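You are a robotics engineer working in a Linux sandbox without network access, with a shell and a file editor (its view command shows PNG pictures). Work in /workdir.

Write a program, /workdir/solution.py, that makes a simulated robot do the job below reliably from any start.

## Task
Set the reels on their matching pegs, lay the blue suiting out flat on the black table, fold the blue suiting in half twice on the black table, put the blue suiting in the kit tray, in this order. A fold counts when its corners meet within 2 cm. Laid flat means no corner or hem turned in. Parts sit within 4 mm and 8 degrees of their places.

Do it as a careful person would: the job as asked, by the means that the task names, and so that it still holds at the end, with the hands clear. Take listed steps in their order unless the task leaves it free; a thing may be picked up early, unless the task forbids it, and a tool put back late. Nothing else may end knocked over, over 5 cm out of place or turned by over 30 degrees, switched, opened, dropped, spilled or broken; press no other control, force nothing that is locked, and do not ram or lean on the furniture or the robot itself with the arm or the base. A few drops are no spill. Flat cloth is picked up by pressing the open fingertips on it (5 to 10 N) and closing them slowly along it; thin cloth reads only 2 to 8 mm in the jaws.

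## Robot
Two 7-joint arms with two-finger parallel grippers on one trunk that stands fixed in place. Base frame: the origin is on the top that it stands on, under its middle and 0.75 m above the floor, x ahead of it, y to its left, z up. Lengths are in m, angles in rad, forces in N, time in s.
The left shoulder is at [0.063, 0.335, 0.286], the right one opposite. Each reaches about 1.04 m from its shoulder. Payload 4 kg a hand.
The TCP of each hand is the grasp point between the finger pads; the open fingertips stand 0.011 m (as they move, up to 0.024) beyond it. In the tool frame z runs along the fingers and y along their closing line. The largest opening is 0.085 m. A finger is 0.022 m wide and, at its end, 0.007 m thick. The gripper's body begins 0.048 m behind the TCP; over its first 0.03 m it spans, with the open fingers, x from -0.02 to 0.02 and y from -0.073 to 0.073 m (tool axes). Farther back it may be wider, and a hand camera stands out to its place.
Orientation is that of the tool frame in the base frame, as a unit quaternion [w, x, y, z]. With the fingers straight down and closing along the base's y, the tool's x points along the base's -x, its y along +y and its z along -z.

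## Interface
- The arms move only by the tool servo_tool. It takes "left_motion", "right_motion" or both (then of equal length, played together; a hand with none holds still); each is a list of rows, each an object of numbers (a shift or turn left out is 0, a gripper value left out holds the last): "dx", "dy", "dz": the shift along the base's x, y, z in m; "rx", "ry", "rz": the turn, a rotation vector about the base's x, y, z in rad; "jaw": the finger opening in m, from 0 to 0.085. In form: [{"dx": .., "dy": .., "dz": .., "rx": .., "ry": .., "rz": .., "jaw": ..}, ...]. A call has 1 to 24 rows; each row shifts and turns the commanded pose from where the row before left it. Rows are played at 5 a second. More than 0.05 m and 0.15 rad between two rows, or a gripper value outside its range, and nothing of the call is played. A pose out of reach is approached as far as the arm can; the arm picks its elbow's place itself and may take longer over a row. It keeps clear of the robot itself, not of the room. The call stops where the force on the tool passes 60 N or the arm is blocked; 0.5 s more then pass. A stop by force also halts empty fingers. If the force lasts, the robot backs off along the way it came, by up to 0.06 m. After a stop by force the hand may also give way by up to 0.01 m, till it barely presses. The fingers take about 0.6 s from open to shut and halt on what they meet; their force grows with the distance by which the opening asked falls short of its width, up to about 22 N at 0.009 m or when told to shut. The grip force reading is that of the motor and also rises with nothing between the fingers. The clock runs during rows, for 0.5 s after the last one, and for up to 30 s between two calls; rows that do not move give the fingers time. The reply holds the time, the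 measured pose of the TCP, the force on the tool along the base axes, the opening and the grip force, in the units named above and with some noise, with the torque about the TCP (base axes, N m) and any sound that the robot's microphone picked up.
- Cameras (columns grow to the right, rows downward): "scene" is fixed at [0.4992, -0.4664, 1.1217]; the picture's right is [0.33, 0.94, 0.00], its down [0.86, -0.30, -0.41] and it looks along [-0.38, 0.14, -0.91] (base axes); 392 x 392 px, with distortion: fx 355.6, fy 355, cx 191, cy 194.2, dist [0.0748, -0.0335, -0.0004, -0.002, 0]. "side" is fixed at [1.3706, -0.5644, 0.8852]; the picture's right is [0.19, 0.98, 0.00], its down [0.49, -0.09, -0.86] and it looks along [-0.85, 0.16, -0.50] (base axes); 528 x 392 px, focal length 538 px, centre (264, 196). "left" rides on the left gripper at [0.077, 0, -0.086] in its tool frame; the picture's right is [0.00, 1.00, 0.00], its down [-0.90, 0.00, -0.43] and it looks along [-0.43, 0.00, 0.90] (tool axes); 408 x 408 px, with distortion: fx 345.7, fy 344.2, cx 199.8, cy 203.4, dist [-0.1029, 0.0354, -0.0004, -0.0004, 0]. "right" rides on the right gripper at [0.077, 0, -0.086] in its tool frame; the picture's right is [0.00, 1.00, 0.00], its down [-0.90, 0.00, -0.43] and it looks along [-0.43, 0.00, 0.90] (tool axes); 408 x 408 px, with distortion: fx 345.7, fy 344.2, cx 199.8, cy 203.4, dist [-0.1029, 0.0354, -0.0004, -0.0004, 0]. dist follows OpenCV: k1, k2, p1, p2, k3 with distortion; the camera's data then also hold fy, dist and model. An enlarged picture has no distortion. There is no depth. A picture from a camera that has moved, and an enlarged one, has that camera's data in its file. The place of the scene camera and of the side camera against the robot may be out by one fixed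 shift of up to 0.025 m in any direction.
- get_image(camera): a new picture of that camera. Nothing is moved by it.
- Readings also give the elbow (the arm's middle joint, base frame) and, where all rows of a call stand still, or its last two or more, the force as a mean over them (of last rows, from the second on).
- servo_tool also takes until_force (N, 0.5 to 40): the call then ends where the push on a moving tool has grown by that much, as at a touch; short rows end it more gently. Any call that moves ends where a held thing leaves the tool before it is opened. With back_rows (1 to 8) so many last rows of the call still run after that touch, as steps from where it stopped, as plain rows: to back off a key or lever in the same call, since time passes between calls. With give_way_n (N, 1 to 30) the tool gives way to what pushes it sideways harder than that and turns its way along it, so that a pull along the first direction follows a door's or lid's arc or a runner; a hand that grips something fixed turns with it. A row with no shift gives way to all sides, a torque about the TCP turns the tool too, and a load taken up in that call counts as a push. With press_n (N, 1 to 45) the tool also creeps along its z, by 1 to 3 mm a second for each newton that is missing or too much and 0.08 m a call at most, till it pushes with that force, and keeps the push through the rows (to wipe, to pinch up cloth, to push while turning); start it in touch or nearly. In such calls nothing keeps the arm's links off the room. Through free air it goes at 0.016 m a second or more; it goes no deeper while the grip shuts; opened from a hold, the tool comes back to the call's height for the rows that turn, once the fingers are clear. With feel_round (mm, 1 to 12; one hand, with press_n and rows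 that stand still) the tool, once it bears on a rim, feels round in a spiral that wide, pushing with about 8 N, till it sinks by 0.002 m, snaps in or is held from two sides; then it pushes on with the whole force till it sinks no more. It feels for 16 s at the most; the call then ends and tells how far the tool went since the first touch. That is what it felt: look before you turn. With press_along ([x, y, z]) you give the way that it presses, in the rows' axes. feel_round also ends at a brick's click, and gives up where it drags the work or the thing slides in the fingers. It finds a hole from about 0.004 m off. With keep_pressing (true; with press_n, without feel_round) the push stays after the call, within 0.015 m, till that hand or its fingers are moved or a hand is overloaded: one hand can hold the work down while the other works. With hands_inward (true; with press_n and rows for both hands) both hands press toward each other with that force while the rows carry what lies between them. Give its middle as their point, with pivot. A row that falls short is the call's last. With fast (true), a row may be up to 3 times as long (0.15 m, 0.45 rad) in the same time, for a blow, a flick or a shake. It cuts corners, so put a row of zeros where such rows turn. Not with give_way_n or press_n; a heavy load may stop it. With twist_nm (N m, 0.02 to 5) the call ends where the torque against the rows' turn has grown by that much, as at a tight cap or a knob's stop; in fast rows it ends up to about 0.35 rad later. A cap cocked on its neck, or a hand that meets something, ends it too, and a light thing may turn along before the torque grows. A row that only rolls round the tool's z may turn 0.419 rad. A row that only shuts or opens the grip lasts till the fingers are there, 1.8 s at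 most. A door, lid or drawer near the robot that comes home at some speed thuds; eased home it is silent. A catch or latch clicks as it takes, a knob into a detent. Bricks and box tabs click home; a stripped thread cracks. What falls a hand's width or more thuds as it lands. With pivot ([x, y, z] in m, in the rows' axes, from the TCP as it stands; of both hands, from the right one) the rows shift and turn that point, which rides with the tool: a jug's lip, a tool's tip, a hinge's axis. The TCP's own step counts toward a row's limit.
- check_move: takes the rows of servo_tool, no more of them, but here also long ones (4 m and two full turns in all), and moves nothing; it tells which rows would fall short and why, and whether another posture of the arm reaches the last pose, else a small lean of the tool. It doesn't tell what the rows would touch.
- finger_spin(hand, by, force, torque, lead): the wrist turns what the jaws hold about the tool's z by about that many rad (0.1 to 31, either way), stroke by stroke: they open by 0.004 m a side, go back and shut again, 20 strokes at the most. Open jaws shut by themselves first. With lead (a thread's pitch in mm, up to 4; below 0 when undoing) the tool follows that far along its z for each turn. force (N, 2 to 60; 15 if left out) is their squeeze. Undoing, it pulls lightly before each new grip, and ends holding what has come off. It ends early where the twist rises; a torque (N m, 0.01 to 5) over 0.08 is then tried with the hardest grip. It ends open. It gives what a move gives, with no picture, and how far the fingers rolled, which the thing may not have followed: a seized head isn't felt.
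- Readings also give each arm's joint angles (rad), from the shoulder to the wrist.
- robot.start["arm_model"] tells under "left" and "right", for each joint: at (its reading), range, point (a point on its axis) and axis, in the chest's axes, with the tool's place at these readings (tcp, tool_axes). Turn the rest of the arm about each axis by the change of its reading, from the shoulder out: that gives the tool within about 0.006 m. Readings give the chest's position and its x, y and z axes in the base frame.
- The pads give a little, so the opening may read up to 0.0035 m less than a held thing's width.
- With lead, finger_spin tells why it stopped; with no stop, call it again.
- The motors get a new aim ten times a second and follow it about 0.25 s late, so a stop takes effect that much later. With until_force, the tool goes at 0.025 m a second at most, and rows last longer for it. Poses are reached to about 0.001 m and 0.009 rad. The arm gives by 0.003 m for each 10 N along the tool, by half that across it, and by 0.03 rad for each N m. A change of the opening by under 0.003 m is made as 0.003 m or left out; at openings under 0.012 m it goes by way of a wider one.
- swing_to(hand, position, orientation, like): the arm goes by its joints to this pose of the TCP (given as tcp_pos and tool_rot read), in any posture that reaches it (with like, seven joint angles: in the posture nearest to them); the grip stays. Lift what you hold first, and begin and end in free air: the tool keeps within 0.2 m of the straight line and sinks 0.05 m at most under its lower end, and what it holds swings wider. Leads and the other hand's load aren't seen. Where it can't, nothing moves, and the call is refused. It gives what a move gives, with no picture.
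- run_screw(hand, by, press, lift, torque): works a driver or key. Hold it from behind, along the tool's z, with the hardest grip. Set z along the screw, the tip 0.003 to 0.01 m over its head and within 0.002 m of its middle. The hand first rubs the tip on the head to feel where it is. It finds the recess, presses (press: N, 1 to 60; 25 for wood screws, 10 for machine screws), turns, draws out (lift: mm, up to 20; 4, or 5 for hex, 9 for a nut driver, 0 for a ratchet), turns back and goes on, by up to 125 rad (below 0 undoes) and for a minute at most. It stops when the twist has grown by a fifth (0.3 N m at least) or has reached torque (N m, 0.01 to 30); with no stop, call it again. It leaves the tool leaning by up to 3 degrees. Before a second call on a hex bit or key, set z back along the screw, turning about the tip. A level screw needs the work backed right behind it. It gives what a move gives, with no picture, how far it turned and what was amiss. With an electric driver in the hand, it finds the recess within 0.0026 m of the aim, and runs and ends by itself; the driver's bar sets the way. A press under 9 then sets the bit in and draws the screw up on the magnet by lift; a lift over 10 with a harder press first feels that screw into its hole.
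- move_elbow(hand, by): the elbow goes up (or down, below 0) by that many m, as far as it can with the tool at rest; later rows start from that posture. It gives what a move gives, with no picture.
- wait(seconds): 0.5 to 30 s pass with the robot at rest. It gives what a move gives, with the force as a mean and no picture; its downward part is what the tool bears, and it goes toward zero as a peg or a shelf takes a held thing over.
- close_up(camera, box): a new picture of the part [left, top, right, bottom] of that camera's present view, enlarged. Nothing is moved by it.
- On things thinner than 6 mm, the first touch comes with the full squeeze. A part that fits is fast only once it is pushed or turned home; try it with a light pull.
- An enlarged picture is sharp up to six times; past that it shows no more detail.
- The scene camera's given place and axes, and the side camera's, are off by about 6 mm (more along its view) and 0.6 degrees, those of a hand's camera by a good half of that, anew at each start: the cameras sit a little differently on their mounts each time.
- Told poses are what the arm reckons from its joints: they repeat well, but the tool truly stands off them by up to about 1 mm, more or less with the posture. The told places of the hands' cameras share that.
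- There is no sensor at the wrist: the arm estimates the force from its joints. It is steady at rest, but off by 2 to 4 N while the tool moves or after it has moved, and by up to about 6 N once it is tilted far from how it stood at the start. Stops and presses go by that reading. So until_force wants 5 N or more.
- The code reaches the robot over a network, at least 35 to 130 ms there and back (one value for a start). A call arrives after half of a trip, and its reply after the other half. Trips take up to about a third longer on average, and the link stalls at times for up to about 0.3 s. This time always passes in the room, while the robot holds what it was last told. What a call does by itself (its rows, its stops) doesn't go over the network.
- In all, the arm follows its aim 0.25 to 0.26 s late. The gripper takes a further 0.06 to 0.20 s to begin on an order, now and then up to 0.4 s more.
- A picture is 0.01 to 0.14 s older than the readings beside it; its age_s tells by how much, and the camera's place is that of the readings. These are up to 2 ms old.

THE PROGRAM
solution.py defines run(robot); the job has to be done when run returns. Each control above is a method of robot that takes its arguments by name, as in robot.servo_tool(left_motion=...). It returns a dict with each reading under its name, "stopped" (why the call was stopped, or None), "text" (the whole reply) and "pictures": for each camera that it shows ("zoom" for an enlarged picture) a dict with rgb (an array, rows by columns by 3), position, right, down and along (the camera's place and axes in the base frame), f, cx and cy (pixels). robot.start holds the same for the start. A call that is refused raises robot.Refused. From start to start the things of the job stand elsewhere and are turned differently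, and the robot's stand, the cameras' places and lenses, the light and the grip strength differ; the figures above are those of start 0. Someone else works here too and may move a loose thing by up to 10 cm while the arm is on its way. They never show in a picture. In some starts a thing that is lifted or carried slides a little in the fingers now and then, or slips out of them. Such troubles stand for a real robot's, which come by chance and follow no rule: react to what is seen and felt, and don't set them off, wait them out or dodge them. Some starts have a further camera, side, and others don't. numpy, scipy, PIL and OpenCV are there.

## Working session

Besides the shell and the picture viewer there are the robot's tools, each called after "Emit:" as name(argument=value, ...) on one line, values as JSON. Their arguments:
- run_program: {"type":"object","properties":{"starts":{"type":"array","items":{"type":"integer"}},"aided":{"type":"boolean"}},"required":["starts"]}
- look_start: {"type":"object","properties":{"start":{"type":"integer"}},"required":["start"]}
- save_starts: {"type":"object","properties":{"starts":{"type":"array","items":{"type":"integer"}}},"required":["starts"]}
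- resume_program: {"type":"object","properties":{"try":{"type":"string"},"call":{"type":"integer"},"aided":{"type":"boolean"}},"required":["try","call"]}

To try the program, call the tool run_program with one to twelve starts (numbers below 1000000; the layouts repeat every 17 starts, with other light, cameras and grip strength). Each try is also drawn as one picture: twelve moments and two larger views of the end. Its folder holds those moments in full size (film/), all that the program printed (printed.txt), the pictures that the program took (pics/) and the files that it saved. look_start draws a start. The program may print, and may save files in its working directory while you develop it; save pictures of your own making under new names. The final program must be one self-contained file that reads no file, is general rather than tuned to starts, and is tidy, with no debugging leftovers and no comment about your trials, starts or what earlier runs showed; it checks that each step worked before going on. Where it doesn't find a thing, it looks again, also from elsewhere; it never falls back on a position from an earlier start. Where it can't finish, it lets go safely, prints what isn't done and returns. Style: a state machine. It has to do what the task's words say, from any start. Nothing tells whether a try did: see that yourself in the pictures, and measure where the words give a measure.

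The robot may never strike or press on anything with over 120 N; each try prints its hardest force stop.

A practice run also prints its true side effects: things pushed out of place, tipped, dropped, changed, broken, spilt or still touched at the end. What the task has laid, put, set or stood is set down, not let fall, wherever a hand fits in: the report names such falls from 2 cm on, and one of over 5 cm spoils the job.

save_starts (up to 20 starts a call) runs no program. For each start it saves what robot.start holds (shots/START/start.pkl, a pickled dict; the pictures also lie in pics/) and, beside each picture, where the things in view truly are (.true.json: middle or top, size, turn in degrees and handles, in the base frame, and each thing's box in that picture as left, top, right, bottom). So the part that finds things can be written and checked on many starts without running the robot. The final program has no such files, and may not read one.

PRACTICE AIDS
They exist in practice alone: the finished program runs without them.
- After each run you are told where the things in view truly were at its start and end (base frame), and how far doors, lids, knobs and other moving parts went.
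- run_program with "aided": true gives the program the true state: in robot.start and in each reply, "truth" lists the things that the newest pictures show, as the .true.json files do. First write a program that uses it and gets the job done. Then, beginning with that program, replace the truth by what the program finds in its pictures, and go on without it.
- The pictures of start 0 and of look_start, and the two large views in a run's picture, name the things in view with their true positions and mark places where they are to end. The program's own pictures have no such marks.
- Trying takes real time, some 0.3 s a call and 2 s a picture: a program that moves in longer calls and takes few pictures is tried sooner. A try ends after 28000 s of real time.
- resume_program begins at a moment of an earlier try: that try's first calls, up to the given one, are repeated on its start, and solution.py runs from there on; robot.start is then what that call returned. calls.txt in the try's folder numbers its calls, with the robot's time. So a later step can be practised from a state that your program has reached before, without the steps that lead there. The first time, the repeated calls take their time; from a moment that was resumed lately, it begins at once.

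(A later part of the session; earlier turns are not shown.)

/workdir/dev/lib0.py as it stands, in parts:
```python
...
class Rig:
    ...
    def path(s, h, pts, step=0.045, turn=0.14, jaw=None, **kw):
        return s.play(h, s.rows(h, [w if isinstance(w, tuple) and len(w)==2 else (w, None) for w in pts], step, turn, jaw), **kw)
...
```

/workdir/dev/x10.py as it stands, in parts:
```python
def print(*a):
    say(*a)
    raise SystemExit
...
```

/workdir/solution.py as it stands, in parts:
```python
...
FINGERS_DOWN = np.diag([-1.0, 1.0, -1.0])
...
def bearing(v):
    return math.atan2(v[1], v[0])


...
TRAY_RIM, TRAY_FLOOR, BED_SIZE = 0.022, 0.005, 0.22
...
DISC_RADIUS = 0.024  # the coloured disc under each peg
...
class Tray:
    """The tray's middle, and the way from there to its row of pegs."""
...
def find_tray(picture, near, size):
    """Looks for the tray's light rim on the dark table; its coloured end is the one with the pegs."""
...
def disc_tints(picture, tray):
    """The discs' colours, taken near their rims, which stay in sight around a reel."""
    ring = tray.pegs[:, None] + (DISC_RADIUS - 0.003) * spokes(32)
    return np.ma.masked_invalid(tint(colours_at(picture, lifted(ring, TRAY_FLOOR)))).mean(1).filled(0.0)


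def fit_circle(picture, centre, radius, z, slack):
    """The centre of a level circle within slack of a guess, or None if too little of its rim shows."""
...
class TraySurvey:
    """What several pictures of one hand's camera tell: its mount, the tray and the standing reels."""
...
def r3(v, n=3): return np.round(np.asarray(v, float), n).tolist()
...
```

```bash
cd /workdir; cat > /tmp/t2.py <<'E'
import sys,pickle; sys.path.insert(0,'/workdir'); sys.path.insert(0,'/workdir/dev')
from solution import *
L=pickle.load(open('/workdir/runs/064_start569/log.pkl','rb'))
M=pickle.load(open('/workdir/runs/064_start568/log.pkl','rb'))
for P,c in ((L[1:4],[0.21,-0.091]),(M[-3:],[0.19,-0.018])):
  for d in ([0,0],[0.009,0.027],[0.001,0.001],[0.002,0.0],[0,0.002],[0.002,0.002]):
    near=np.array(c)+d
    T=[find_tray(e['pic'],near,0.6) for e in P]
    print(d,[(r3((t.centre-c)*1000,0),round(math.degrees(bearing(t.out)))) for t in T])
for e in L[:24]:
    w,x,y,z=e['tcp']['left'][1]
    print(e['n'],e['tcp']['left'][0],r3(np.degrees(Rotation.from_matrix(Rotation.from_quat([x,y,z,w]).as_matrix()@FINGERS_DOWN).as_euler('ZYX')),0))
E
python3 /tmp/t2.py; sed -n 1,45p runs/064_start569/calls.txt | cut -c1-100 | tr '\n' ';'
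```

```text
[0, 0] [([0.0, -3.0], -106), ([3.0, 9.0], -106), ([-6.0, 6.0], -106)]
[0.009, 0.027] [([0.0, -3.0], -106), ([3.0, 9.0], -106), ([-6.0, 6.0], -106)]
[0.001, 0.001] [([1.0, -2.0], -106), ([4.0, 7.0], -106), ([-5.0, 7.0], -106)]
[0.002, 0.0] [([2.0, -3.0], -106), ([2.0, 9.0], -106), ([-4.0, 9.0], -106)]
[0, 0.002] [([0.0, -4.0], -106), ([3.0, 8.0], -106), ([-6.0, 8.0], -106)]
[0.002, 0.002] [([2.0, -1.0], -106), ([2.0, 8.0], -106), ([-4.0, 8.0], -106)]
[0, 0] [([0.0, -0.0], -84), ([3.0, -0.0], -84), ([0.0, -3.0], -84)]
[0.009, 0.027] [([0.0, 0.0], -84), ([3.0, 0.0], -84), ([0.0, -3.0], -84)]
[0.001, 0.001] [([1.0, 1.0], -84), ([4.0, 1.0], -84), ([1.0, -2.0], -84)]
[0.002, 0.0] [([2.0, -0.0], -84), ([5.0, -0.0], -84), ([-1.0, -3.0], -84)]
[0, 0.002] [([0.0, -1.0], -84), ([3.0, -1.0], -84), ([0.0, -1.0], -84)]
[0.002, 0.002] [([2.0, -1.0], -84), ([2.0, -1.0], -84), ([-1.0, -1.0], -84)]
1 [0.5424, -0.0192, 0.3004] [0.0, 0.0, 0.0]
3 [0.2198, -0.0648, 0.3102] [30.0, 13.0, -0.0]
5 [0.22, -0.0646, 0.2697] [120.0, 13.0, 0.0]
7 [0.2199, -0.0653, 0.2307] [-150.0, 13.0, -0.0]
9 [0.2199, -0.0652, 0.2307] [-150.0, 13.0, -0.0]
12 [0.2647, 0.0168, 0.4444] [20.0, 17.0, -0.0]
14 [0.2332, -0.06, 0.3548] [-93.0, 14.0, -0.0]
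16 [0.2298, -0.0623, 0.3458] [-106.0, 14.0, 0.0]
19 [0.2283, -0.0619, 0.3435] [-107.0, 13.0, 1.0]
25 [0.2446, -0.1224, 0.1293] [-120.0, -12.0, -0.0]
31 [0.1522, -0.1934, 0.1018] [-120.0, -12.0, 0.0]
37 [0.2387, -0.1173, 0.1615] [-124.0, -9.0, 0.0]
39 [0.2384, -0.1164, 0.1623] [-124.0, -9.0, 0.0]
42 [0.2366, -0.1153, 0.1625] [-125.0, -9.0, 1.0]
45 [0.2352, -0.115, 0.166] [-125.0, -8.0, 1.0]
47 [0.2342, -0.1148, 0.1656] [-125.0, -8.0, 1.0]
50 [0.2325, -0.1138, 0.1666] [-126.0, -8.0, 1.0]
53 [0.2313, -0.1134, 0.1692] [-126.0, -7.0, 1.0]
55 [0.2305, -0.1125, 0.17] [-126.0, -7.0, 1.0]
58 [0.2288, -0.1112, 0.17] [-127.0, -8.0, 1.0]
60 [0.2286, -0.1116, 0.17] [-127.0, -8.0, 1.0]
63 [0.2274, -0.1103, 0.2006] [-127.0, -8.0, 1.0]
65 [0.2259, -0.1095, 0.2024] [-127.0, -7.0, 1.0]
67 [0.2247, -0.1093, 0.2024] [-127.0, -7.0, 1.0]
1 0.1 s get_image;2 3.5 s servo_tool;3 3.6 s get_image;4 7.0 s servo_tool;5 7.0 s get_image;6 10.4 s servo_tool;7 10.4 s get_image;8 13.6 s servo_tool;9 13.7 s get_image;10 19.1 s servo_tool;11 20.0 s servo_tool;12 20.1 s get_image;13 24.5 s servo_tool;14 24.5 s get_image;15 26.4 s servo_tool;16 26.4 s get_image;17 27.4 s servo_tool;18 28.1 s servo_tool;19 28.4 s get_image;20 30.6 s check_move;21 30.7 s check_move;22 30.8 s check_move;23 30.8 s check_move;24 33.2 s servo_tool;25 33.3 s get_image;26 34.1 s servo_tool;27 36.1 s servo_tool;28 36.8 s servo_tool;29 38.4 s servo_tool;30 40.6 s servo_tool;31 40.6 s get_image;32 43.2 s servo_tool;33 45.2 s servo_tool;34 46.7 s servo_tool;35 47.5 s servo_tool;36 48.8 s servo_tool;37 48.9 s get_image;38 49.9 s servo_tool;39 49.9 s get_image;40 50.9 s servo_tool;41 51.7 s servo_tool;42 51.7 s get_image;43 54.8 s servo_tool;44 55.8 s servo_tool;45 55.8 s get_image;
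```

```bash
cd /workdir; cat > /tmp/t2.py <<'E'
import sys,pickle; sys.path.insert(0,'/workdir'); sys.path.insert(0,'/workdir/dev')
from solution import *
L=pickle.load(open('/workdir/runs/064_start569/log.pkl','rb'))
M=pickle.load(open('/workdir/runs/064_start568/log.pkl','rb'))
T0=find_tray(L[0]['pic'],[0.15,0],1.0); print(T0.centre)
for P,c in ((L[1:4],T0.centre),(M[-3:],[0.19,-0.018]),(M[-3:],[0.191,-0.017]),(M[-3:],[0.189,-0.019])):
    P=[e['pic'] for e in P]
    T=[find_tray(p,c,0.6) for p in P]
    print([(r3(t.centre),round(math.degrees(bearing(t.out))),[fit_circle(p,q,DISC_RADIUS,TRAY_FLOOR,0.005) is not None for q in t.pegs], [r3(np.ptp(disc_tints(p,Tray(t.centre,bearing(t.out)+a)),axis=0).sum(),2) for a in (0,math.pi)]) for t,p in zip(T,P)])
    try: S=TraySurvey(P,c); print(r3(S.tray.centre),r3(S.mount,4))
    except Trouble as t: print(t)
E
python3 /tmp/t2.py
```

```text
[ 0.22  -0.065]
[([0.211, -0.095], -106, [True, True, True, True], [1.82, 0.29]), ([0.214, -0.083], -106, [False, False, False, False], [1.54, 0.21]), ([0.205, -0.083], -106, [False, False, False, False], [1.51, 0.32])]
the pegs don't show
[([0.19, -0.018], -84, [True, False, False, False], [0.52, 0.49]), ([0.193, -0.018], -84, [True, True, True, True], [0.62, 0.36]), ([0.19, -0.021], -84, [True, True, False, False], [0.91, 0.42])]
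[0.19, -0.018] [0.001, -0.0027, -0.0006, -0.0038, -0.0023, -0.0007]
[([0.191, -0.017], -84, [True, False, False, False], [0.55, 0.48]), ([0.194, -0.017], -84, [True, True, True, True], [0.63, 0.35]), ([0.191, -0.02], -84, [True, True, False, False], [0.96, 0.42])]
[0.19, -0.018] [0.001, -0.0027, -0.0006, -0.0038, -0.0023, -0.0008]
[([0.192, -0.019], -84, [True, False, False, False], [0.61, 0.5]), ([0.192, -0.019], -84, [True, True, True, True], [0.54, 0.37]), ([0.189, -0.019], -84, [True, True, False, False], [0.8, 0.39])]
[0.19, -0.019] [0.0006, -0.0023, -0.0006, -0.0027, -0.0009, -0.0003]
```

```bash
cd /workdir; grep -v "^   T\|in hand" runs/064_start565/log.txt | sed -n '20,50p' | cut -c1-190; echo; grep -v "^   T\|in hand" runs/064_start572/log.txt | sed -n '5,22p' | cut -c1-190
```

```text
look 21 open 0.73 top 0.02 [[190, -752, 0], [231, -470, 0], [397, -473, 7], [390, -754, -14]]
  back [-0.136, -0.01]
look 22 open 0.93 top 0.016 [[34, -764, 0], [104, -489, 0], [324, -468, 6], [332, -758, 0]]
  quad [0.313, 0.293, 0.258, 0.292] 0.005 dents [] area 0.941 margin 0.04 False
  pair score 0.876 hem 0.95 [1.0, 1.0] True best 0.888 facing [1.0, 0.1] stalls 0 left [0.302, -0.483] [90.0, 30.0]
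  spread [0.002, 0.002] span 0.254 True t 244.9
look 23 open 0.83 top 0.025 [[142, -764, 0], [211, -489, 0], [397, -478, 13], [374, -752, -56]]
  back [-0.117, 0.002]
look 24 open 0.97 top 0.014 [[29, -762, 0], [114, -506, 6], [323, -473, 9], [327, -761, 0]]
  quad [0.301, 0.292, 0.304, 0.289] 0.004 dents [([0.03, -0.47], 0.053)] area 0.965 margin 0.043 True
  pair score 2.0 hem 0.61 [0.0, 1.0] True best 2.0 facing [-1.0, -0.0] stalls 1 left [0.106, -0.503] [58.0, 30.0]
  spread [0.002, 0.002] span 0.238 True t 291.8
look 25 open 0.72 top 0.029 [[419, -748, -34], [359, -520, 3], [239, -401, 0], [161, -687, 3]]
  back [-0.169, -0.072]
look 26 open 1.0 top 0.009 [[288, -821, 0], [346, -535, 8], [66, -473, 0], [-4, -760, 3]]
  quad [0.303, 0.291, 0.301, 0.297] 0.004 dents [] area 1.013 margin 0.022 True
  aside by 0.072
  untwist right False [-3.0, -0.52, -1.45, 1.4, -0.23, 1.8, -1.63] [-0.63, 0.13, 0.21, 1.42, 0.2, 1.79, -2.27] [-0.0, -0.0, 0.0, 0.0, -0.005, 0.0]
look 27 open 1.0 top 0.008 [[283, -781, 0], [346, -494, 8], [64, -430, 0], [-5, -717, 2]]
  quad [0.296, 0.295, 0.3, 0.3] 0.002 dents [] area 1.011 margin 0.024 True
  aside by 0.029
look 28 open 1.0 top 0.008 [[283, -781, 0], [346, -494, 8], [64, -430, 0], [-5, -717, 2]]
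  quad [0.296, 0.294, 0.3, 0.3] 0.003 dents [] area 1.01 margin 0.024 True
  aside by 0.029
look 29 open 1.0 top 0.008 [[283, -781, 0], [346, -494, 8], [64, -430, 0], [-5, -717, 2]]
  quad [0.296, 0.294, 0.3, 0.3] 0.003 dents [] area 1.01 margin 0.024 True
  aside by 0.03
look 30 open 1.0 top 0.008 [[283, -781, 0], [346, -494, 8], [64, -430, 0], [-5, -717, 2]]
  quad [0.296, 0.294, 0.299, 0.3] 0.003 dents [] area 1.01 margin 0.024 True
  aside by 0.029
look 31 open 1.0 top 0.008 [[283, -781, 0], [346, -494, 8], [64, -430, 0], [-5, -717, 2]]

look 16 open 0.62 top 0.033 [[266, -684, 19], [107, -691, 0], [82, -520, 0], [338, -438, 0]]
  quad [0.213, 0.273, 0.249, 0.289] 0.013 dents [] area 0.631 margin 0.036 False
  pair score 0.434 hem 0.62 [1.0, 1.0] False best 0.601 facing [-1.0, -0.3] stalls 0 left [0.127, -0.519] [74.0, 30.0]
  spread [0.0017, 0.0024] span 0.23 False t 134.6
look 17 open 0.8 top 0.037 [[184, -760, 1], [408, -711, -86], [396, -516, -3], [161, -465, 0]]
  back [-0.118, -0.009]
look 18 open 0.98 top 0.008 [[68, -768, 1], [358, -734, 0], [336, -452, 0], [49, -474, 0]]
  quad [0.298, 0.293, 0.298, 0.296] 0.003 dents [([0.04, -0.47], 0.011)] area 0.995 margin 0.016 True
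  aside by -0.112
look 19 open 0.99 top 0.007 [[68, -877, 1], [360, -842, 0], [333, -558, 0], [49, -583, 0]]
  quad [0.295, 0.299, 0.291, 0.299] 0.004 dents [] area 0.995 margin 0.016 True
  aside by 0.09
look 20 open 0.99 top 0.007 [[70, -792, 1], [359, -758, 0], [335, -473, 0], [47, -500, 0]]
  quad [0.291, 0.301, 0.295, 0.299] 0.004 dents [] area 0.996 margin 0.018 True
  FLAT
  edge [0.3818, 0.3804, 0.3803] 204.8
  felt True 0.38 seen 0.3804 [0.1, -0.4, 1.0] 213.6
  hem {'left': [398.0, -426.0], 'right': [398.0, -717.0]}
```

```bash
cd /workdir && ls && wc -l src/* && cat src/10_head.py src/20_geometry.py src/30_rig.py
```

```text
__pycache__
dev
pics
runs
shots
solution.py
src
src_bak_054
src_bak_055
src_bak_059
src_bak_062
start0
view
   17 src/10_head.py
  117 src/20_geometry.py
  228 src/30_rig.py
  186 src/40_cloth_vision.py
  224 src/50_tray_vision.py
  145 src/60_reels.py
  393 src/70_flat.py
  206 src/80_fold.py
   64 src/85_stow.py
   82 src/90_job.py
 1662 total
"""Reels onto their pegs; the blue suiting laid flat, folded twice and put in the kit tray.

The job is a state machine (class Job). Every state starts from a fresh look, so a slip or a
thing that was moved only sends it back to the state that deals with what is seen then.
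"""
import math
from collections import Counter
from contextlib import suppress

import cv2
import numpy as np
from scipy import ndimage
from scipy.optimize import least_squares, linear_sum_assignment
from scipy.spatial.transform import Rotation

deg = math.radians


# ---------------------------------------------------------------- geometry and cameras

FINGERS_DOWN = np.diag([-1.0, 1.0, -1.0])
UP = np.array([0, 0, 0.06, 0, 0, 0])  # added to a pose, takes the fingers clear of the work


def unit(v):
    return np.asarray(v, float) / max(np.linalg.norm(v), 1e-9)


def heading(angle):
    return np.array([math.cos(angle), math.sin(angle)])


def bearing(v):
    return math.atan2(v[1], v[0])


def left_of(v):
    return np.array([-v[1], v[0]])


def nearest_turn(angle, to, period=2 * math.pi):
    """The angle, give or take whole periods, that lies nearest to another."""
    return to + (angle - to + period / 2) % period - period / 2


def ramp(x, zero, one):
    return np.clip((x - zero) / (one - zero), 0.0, 1.0)


def pose(xy, z, yaw, tilt=0.0, roll=0.0):
    """A hand pose. The jaws close across yaw, tilt leans the wrist toward yaw, and roll leans it
    toward the right of yaw."""
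    return np.array([xy[0], xy[1], z, yaw, tilt, roll], float)


def tool_axes(p):
    return Rotation.from_euler("ZYX", p[3:]).as_matrix() @ FINGERS_DOWN


def project(picture, points):
    """Pixels at which a picture shows points of the base frame."""
    d = np.asarray(points, float) - picture["position"]
    depth = np.maximum(d @ picture["along"], 1e-3)
    x, y = d @ picture["right"] / depth, d @ picture["down"] / depth
    if picture.get("dist") is not None:
        k1, k2, p1, p2, k3 = picture["dist"]
        r2 = np.minimum(x * x + y * y, 1.0)
        k = 1 + r2 * (k1 + r2 * (k2 + r2 * k3))
        x, y = x * k + 2 * p1 * x * y + p2 * (r2 + 2 * x * x), y * k + p1 * (r2 + 2 * y * y) + 2 * p2 * x * y
    return np.stack([picture["f"] * x + picture["cx"], picture.get("fy", picture["f"]) * y + picture["cy"]], -1)


def on_level(picture, pixels, z):
    """Where the sight lines of pixels meet the level z."""
    pixels = np.asarray(pixels, float)
    camera = np.array([[picture["f"], 0, picture["cx"]], [0, picture.get("fy", picture["f"]), picture["cy"]], [0, 0, 1]])
    dist = np.array(picture["dist"] if picture.get("dist") is not None else [0.0] * 5, float)
    flat = cv2.undistortPoints(pixels.reshape(-1, 1, 2), camera, dist).reshape(pixels.shape)
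    rays = flat[..., :1] * picture["right"] + flat[..., 1:] * picture["down"] + picture["along"]
    origin = np.asarray(picture["position"], float)
    return origin[:2] + rays[..., :2] * (z - origin[2]) / rays[..., 2:]


def remounted(picture, mount):
    """A picture with its camera shifted and turned, in its own axes, by these six numbers."""
    axes = np.array([picture["right"], picture["down"], picture["along"]], float).T
    right, down, along = (axes @ Rotation.from_rotvec(mount[3:]).as_matrix()).T
    return {**picture, "position": picture["position"] + axes @ mount[:3], "right": right, "down": down, "along": along}


class TopView:
    """A picture redrawn on a level plane: rows run along x, columns along y."""

    def __init__(self, picture, centre, size, z=0.0, step=0.001):
        self.picture, self.step, self.origin = picture, step, np.asarray(centre, float)[:2] - size / 2
        ticks = np.arange(int(size / step)) * step
        self.x, self.y = np.meshgrid(self.origin[0] + ticks, self.origin[1] + ticks, indexing="ij")
        u, v = np.moveaxis(project(picture, np.dstack([self.x, self.y, np.full_like(self.x, z)])), -1, 0).astype(np.float32)
        rgb = np.asarray(picture["rgb"], np.float32)
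        self.seen = (u >= 0) & (v >= 0) & (u <= rgb.shape[1] - 1) & (v <= rgb.shape[0] - 1)
        self.rgb = cv2.remap(rgb, u, v, cv2.INTER_LINEAR, borderMode=cv2.BORDER_REPLICATE)

    def points(self, cells):
        return self.origin + np.asarray(cells, float) * self.step

    def sample(self, field, points):
        cells = (np.asarray(points, float) - self.origin) / self.step
        return ndimage.map_coordinates(field, np.moveaxis(cells, -1, 0), order=1, mode="nearest")


def blur(image, sigma):
    return cv2.GaussianBlur(np.asarray(image, np.float32), (0, 0), sigma)


def disc(radius):
    return cv2.getStructuringElement(cv2.MORPH_ELLIPSE, (2 * radius + 1, 2 * radius + 1))


def closed(mask, radius):
    return cv2.morphologyEx(mask.astype(np.uint8), cv2.MORPH_CLOSE, disc(radius)) > 0


def opened(mask, radius):
    return cv2.morphologyEx(mask.astype(np.uint8), cv2.MORPH_OPEN, disc(radius)) > 0


def grown(mask, radius):
    return cv2.dilate(mask.astype(np.uint8), disc(radius)) > 0


def largest(mask):
    labels, count = ndimage.label(mask)
    return labels == 1 + np.argmax(np.bincount(labels.ravel())[1:]) if count else mask


# ---------------------------------------------------------------- the robot

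HANDS = ("left", "right")
HAND_CAMERA = np.array([0.077, 0.0, -0.086])  # in the tool frame
CAMERA_SQUINT = 0.444  # between a hand camera's view and its fingers
HAND_LENGTH = 0.307  # wrist to TCP
FINGER_WIDTH = 0.022
ARM_LENGTH = 0.72  # shoulder to wrist
WRIST_ROOM = 0.25  # the wrist has to keep that far from over its arm's base
PIN_FORCE = 8.0
ONE_PLY = 0.001  # the least opening that tells of cloth in the jaws


class Trouble(Exception):
    """A step didn't go as planned; the job lets go and looks again."""


class Rig:
    """Moves by absolute poses, and pictures of places."""

    def __init__(self, robot):
        self.robot, self.now = robot, dict(robot.start)
        chest, axes = np.array(self.now["chest position"]), np.array(self.now["chest axes"])
        self.shoulder = {h: chest + np.array(self.now["arm_model"][h]["point"][1]) @ axes for h in HANDS}
        self.base = {h: (chest + np.array(self.now["arm_model"][h]["point"][0]) @ axes)[:2] for h in HANDS}
        self.yaw = {h: self.easy_yaw(h, self.now[h + "_tcp_pos"]) for h in HANDS}
        self.lens, self.mount = {}, {h: np.zeros(6) for h in HANDS}

    def call(self, tool, **arguments):
        try:
            reply = getattr(self.robot, tool)(**arguments)
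        except self.robot.Refused as refusal:
            raise Trouble(f"{tool} was refused: {refusal}") from None
        self.now.update(reply)
        return reply

    def gap(self, hand):
        return self.now[hand + "_finger_gap"]

    def pose(self, hand):
        w, x, y, z = self.now[hand + "_tool_rot"]
        yaw, tilt, roll = Rotation.from_matrix(Rotation.from_quat([x, y, z, w]).as_matrix() @ FINGERS_DOWN).as_euler("ZYX")
        self.yaw[hand] = nearest_turn(yaw, self.yaw[hand])
        return np.array([*self.now[hand + "_tcp_pos"], self.yaw[hand], tilt, roll])

    def easy_yaw(self, hand, xy):
        """The yaw at which the wrist is in the middle of its range."""
        return bearing(np.asarray(xy[:2]) - self.base[hand]) + math.pi

    def right_pose(self, spots, yaw):
        """The right hand's pose at the first of some spots, with the jaws closing across yaw. Near the
        arm's base the hand has to lean away from it."""
        tilt = max(np.radians([0, 8, -8, 16, -16, 24, -24, 32, -32]), key=lambda tilt: min(self.wrist_room(spots, yaw, tilt), WRIST_ROOM))
        return pose(spots[0], 0.025, yaw, tilt)

    def wrist_room(self, spots, yaw, tilt):
        """How near the right wrist comes to its arm's base while the fingers stand on these spots."""
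        return np.linalg.norm(np.asarray(spots) + HAND_LENGTH * math.sin(tilt) * heading(yaw) - self.base["right"], axis=1).min()

    def room_to_left(self, spot, distance):
        """How much further left a spot could lie and still be that far from the right arm's base."""
        x, y = spot - self.base["right"]
        return -y - math.sqrt(max(distance ** 2 - x ** 2, 0.0))

    def play(self, rows, **options):
        """Plays {hand: rows}. Tells whether a touch that was asked for ended it."""
        for k in range(0, max(map(len, rows.values())), 24):
            stopped = self.call("servo_tool", **{h + "_motion": r[k:k + 24] for h, r in rows.items()}, **options)["stopped"]
            for hand in rows:
                self.pose(hand)
            if stopped and "until_force" in options and "left the tool" not in stopped:
                return True
            if stopped:
                raise Trouble(stopped)
        return False

    def rows(self, ways, step, turn, jaw):
        """Rows that take the hands together through {hand: poses}, with one opening or one for each pose."""
        rows, last = {h: [] for h in ways}, [self.pose(h) for h in ways]
        for k, targets in enumerate(zip(*ways.values())):
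            grip = {} if jaw is None else {"jaw": float(jaw[k] if np.ndim(jaw) else jaw)}
            n = max(max(np.linalg.norm((b - a)[:3]) / step, np.abs(b - a)[3:].sum() / turn) for a, b in zip(last, targets))
            for hand, track in zip(ways, np.linspace(last, targets, max(1, math.ceil(n)) + 1, axis=1)):
                for a, b in zip(track, track[1:]):
                    spin = Rotation.from_matrix(tool_axes(b) @ tool_axes(a).T).as_rotvec()
                    rows[hand].append(dict(zip(("dx", "dy", "dz", "rx", "ry", "rz"), map(float, [*(b - a)[:3], *spin])), **grip))
            last = targets
        return rows

    def move(self, ways, step=0.048, jaw=None, strict=True, **options):
        """Takes the hands through {hand: poses}. A hand that was under load ends a little off, so it gets a second go."""
        for _ in range(2):
            touched = self.play(self.rows(ways, step, 0.145, jaw), **options)
            misses = {h: self.pose(h) - way[-1] for h, way in ways.items()}
            ways = {h: ways[h][-1:] for h, miss in misses.items() if np.linalg.norm(miss[:3]) > 0.008 or np.abs(miss[3:]).max() > 0.08}
            if touched or not strict or not ways:
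                return touched
            jaw = None
            say('  SHORT', {h: r3(misses[h]) for h in ways}, 'of', [r3(w[0]) for w in ways.values()], *[r3(self.now[k + '_joint angles'], 1) for k in HANDS], [self.now[h + '_ft_force'] for h in ways], self.now['time'])
        raise Trouble(f"the {' and '.join(ways)} hand fell short of its pose")

    def swing(self, hand, target, like):
        """Takes a hand to a pose by its joints, in the posture nearest to some angles."""
        x, y, z, w = map(float, Rotation.from_matrix(tool_axes(target)).as_quat())
        stopped = self.call("swing_to", hand=hand, position=target[:3].tolist(), orientation=[w, x, y, z], like=like)["stopped"]
        self.yaw[hand] = target[3]
        if stopped:
            raise Trouble(stopped)

    def reaches(self, ways, jaw=None):
        rows = self.rows(ways, 0.5, 1.2, jaw)
        return "every row is in reach" in self.call("check_move", **{h + "_motion": r for h, r in rows.items()})["text"]

    def trim(self, hand, target):
        """Takes out the millimetre that a move may leave."""
        miss = target[:3] - self.pose(hand)[:3]
        if np.linalg.norm(miss) > 0.0005:
            self.shift([hand], miss)

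    def route(self, hand, target, height):
        """Poses that lead up to a height, round the arm's own base, and down to the target."""
        start = self.pose(hand)
        a, b = start[:2] - self.base[hand], target[:2] - self.base[hand]
        way = [np.r_[start[:2], max(start[2], height), start[3:]], np.r_[target[:2], max(target[2], height), target[3:]]]
        way = list(np.linspace(*way, 4))
        for p, s in zip(way, np.linspace(0, 1, 4)):
            radius = np.linalg.norm(a) * (1 - s) + np.linalg.norm(b) * s
            p[:2] = self.base[hand] + radius * heading(bearing(a) * (1 - s) + bearing(b) * s)
        return way + [target]

    def travel(self, targets, height=0.09, **options):
        self.move({h: self.route(h, t, height) for h, t in targets.items()}, **options)

    def shift(self, hands, by, rows=1, jaw=None, **options):
        row = dict(zip(("dx", "dy", "dz"), (float(v) / rows for v in by)), **({} if jaw is None else {"jaw": float(jaw)}))
        return self.play({h: [row] * rows for h in hands}, **options)

    def rise(self, hands, z):
        """Lifts hands that are to hold nothing, whatever leaves the fingers on the way."""
        for _ in range(4):
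            low = {h: [np.r_[self.pose(h)[:2], z, self.pose(h)[3:]]] for h in hands if self.pose(h)[2] < z - 0.01}
            if low:
                with suppress(Trouble):
                    self.move(low, step=0.03, strict=False)

    def station(self, hand, target, height, jaw):
        """Takes an empty hand to a pose well above the table. An arm that has wound itself toward its limits is swung back."""
        self.travel({hand: target}, height, jaw=jaw, strict=False)
        q, miss = self.now[hand + "_joint angles"], self.pose(hand) - target
        short = np.linalg.norm(miss[:3]) > 0.015 or np.abs(miss[3:]).max() > 0.1
        if short or abs(q[2]) > 1.3 or abs(math.sin(q[1]) * math.sin(q[2])) > 0.35:
            side, easy = 1 if hand == "right" else -1, self.easy_yaw(hand, target)
            with suppress(Trouble):
                self.swing(hand, target, [side * (easy - math.pi), 0.4, 0.0, 1.4, 0.0, 1.35, side * nearest_turn(target[3] - easy, 0.0)])
            say('  untwist', hand, short, r3(q, 2), r3(self.now[hand + "_joint angles"], 2), r3(self.pose(hand) - target))

    def camera_pose(self, xy, height, yaw):
        """The hand pose that puts its camera over a place, looking nearly straight down."""
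        p = pose(xy, height, yaw, 0.3)
        p[:3] -= tool_axes(p) @ HAND_CAMERA
        return p

    def picture(self, camera):
        self.lens[camera] = self.call("get_image", camera=camera)["pictures"][camera]
        return remounted(self.lens[camera], self.mount.get(camera, np.zeros(6)))

    def close_up(self, hand, point, size):
        """An enlarged picture of a square of that size around a point."""
        lens = self.lens.get(hand) or self.robot.start.get("pictures", {}).get(hand) or self.picture(hand)
        p = self.pose(hand)
        axes = tool_axes(p)
        s, c = math.sin(CAMERA_SQUINT), math.cos(CAMERA_SQUINT)
        lens = {**lens, "position": p[:3] + axes @ HAND_CAMERA, "right": axes[:, 1], "down": axes @ [-c, 0, -s], "along": axes @ [-s, 0, c]}
        side = min(lens["rgb"].shape[:2])
        half = min(side / 2, 0.5 * size * lens["f"] / ((np.asarray(point) - lens["position"]) @ lens["along"]))
        u, v = np.clip(project(lens, point), half, side - half)
        box = [int(u - half), int(v - half), int(u + half), int(v + half)]
        return remounted(self.call("close_up", camera=hand, box=box)["pictures"]["zoom"], self.mount[hand])

    def pinch(self, targets, opening, floor=0.0):
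        """Presses the open fingertips on the cloth at {hand: pose}, closes them slowly and lifts a
        little. Tells the openings that are left."""
        n = math.ceil(opening / 0.0048)
        rows = [{"jaw": float(j), "rz": 0.001 * (-1) ** k} for k, j in enumerate(np.linspace(opening, 0, n + 1)[1:])]
        empty = list(targets)
        for force in (7.0, 10.0):
            level = {h: np.r_[targets[h][:2], floor + touch_height(targets[h][4]) - 0.003, targets[h][3:]] for h in empty}
            self.travel(level, height=0.075 + 6 * floor, jaw=opening)
            press = {"press_n": force, "press_along": [0, 0, -1]}
            self.play({h: [{"jaw": opening}] * 3 for h in empty}, **press)
            self.play({h: rows + [{"rz": 0.001}] for h in empty}, **press)
            self.shift(empty, [0, 0, 0.014], rows=2)
            empty = [h for h in targets if self.gap(h) < ONE_PLY]
            if not empty:
                return [self.gap(h) for h in targets]
            say('  missed', empty)
        raise Trouble("the pinch took no cloth")

    def let_go(self, hands, away):
        """Opens low over the table, and leaves the way the cloth was laid."""
        dx, dy = (float(v) for v in away)
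        rows = [{"jaw": 0.028}, {"dx": dx, "dy": dy, "dz": 0.004}, {"dx": dx, "dy": dy, "dz": 0.02}, {"dz": 0.045}]
        self.play({h: rows for h in hands})

    def pin(self, targets, jaw=0.0, force=PIN_FORCE):
        """Presses the fingertips on the table at {hand: pose}."""
        touch = {h: np.r_[p[:2], touch_height(p[4], jaw), p[3:]] for h, p in targets.items()}
        self.travel({h: p + [0, 0, 0.016, 0, 0, 0] for h, p in touch.items()}, height=0.075, jaw=jaw, strict=False)
        self.move({h: [p] for h, p in touch.items()}, step=0.006)
        self.play({h: [{"jaw": jaw}] * 2 for h in touch}, press_n=force, press_along=[0, 0, -1])

    def slide(self, shifts, turn=0.0, force=PIN_FORCE):
        """Draws pinned cloth over the table by {hand: shift}, turning it about one fixed point."""
        n = max(2, *(math.ceil(np.linalg.norm(by) / 0.012) for by in shifts.values()), math.ceil(abs(turn) / 0.08))
        arc = np.exp(1j * turn * np.arange(n) / n)
        rows = {h: [{"dx": d.real, "dy": d.imag, "rz": float(turn / n)} for d in (complex(*by) * arc / arc.sum()).tolist()] for h, by in shifts.items()}
        self.play(rows, press_n=force, press_along=[0, 0, -1])


def finger_reach(jaw):
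    """How far the fingertips stand beyond the TCP. They draw back as they open."""
    return 0.0245 - 0.0135 * (jaw / 0.085) ** 3


def touch_height(tilt, jaw=0.0):
    """The TCP's height when the fingertips touch the table."""
    return finger_reach(jaw) * math.cos(tilt) + 0.011 * abs(math.sin(tilt))
```

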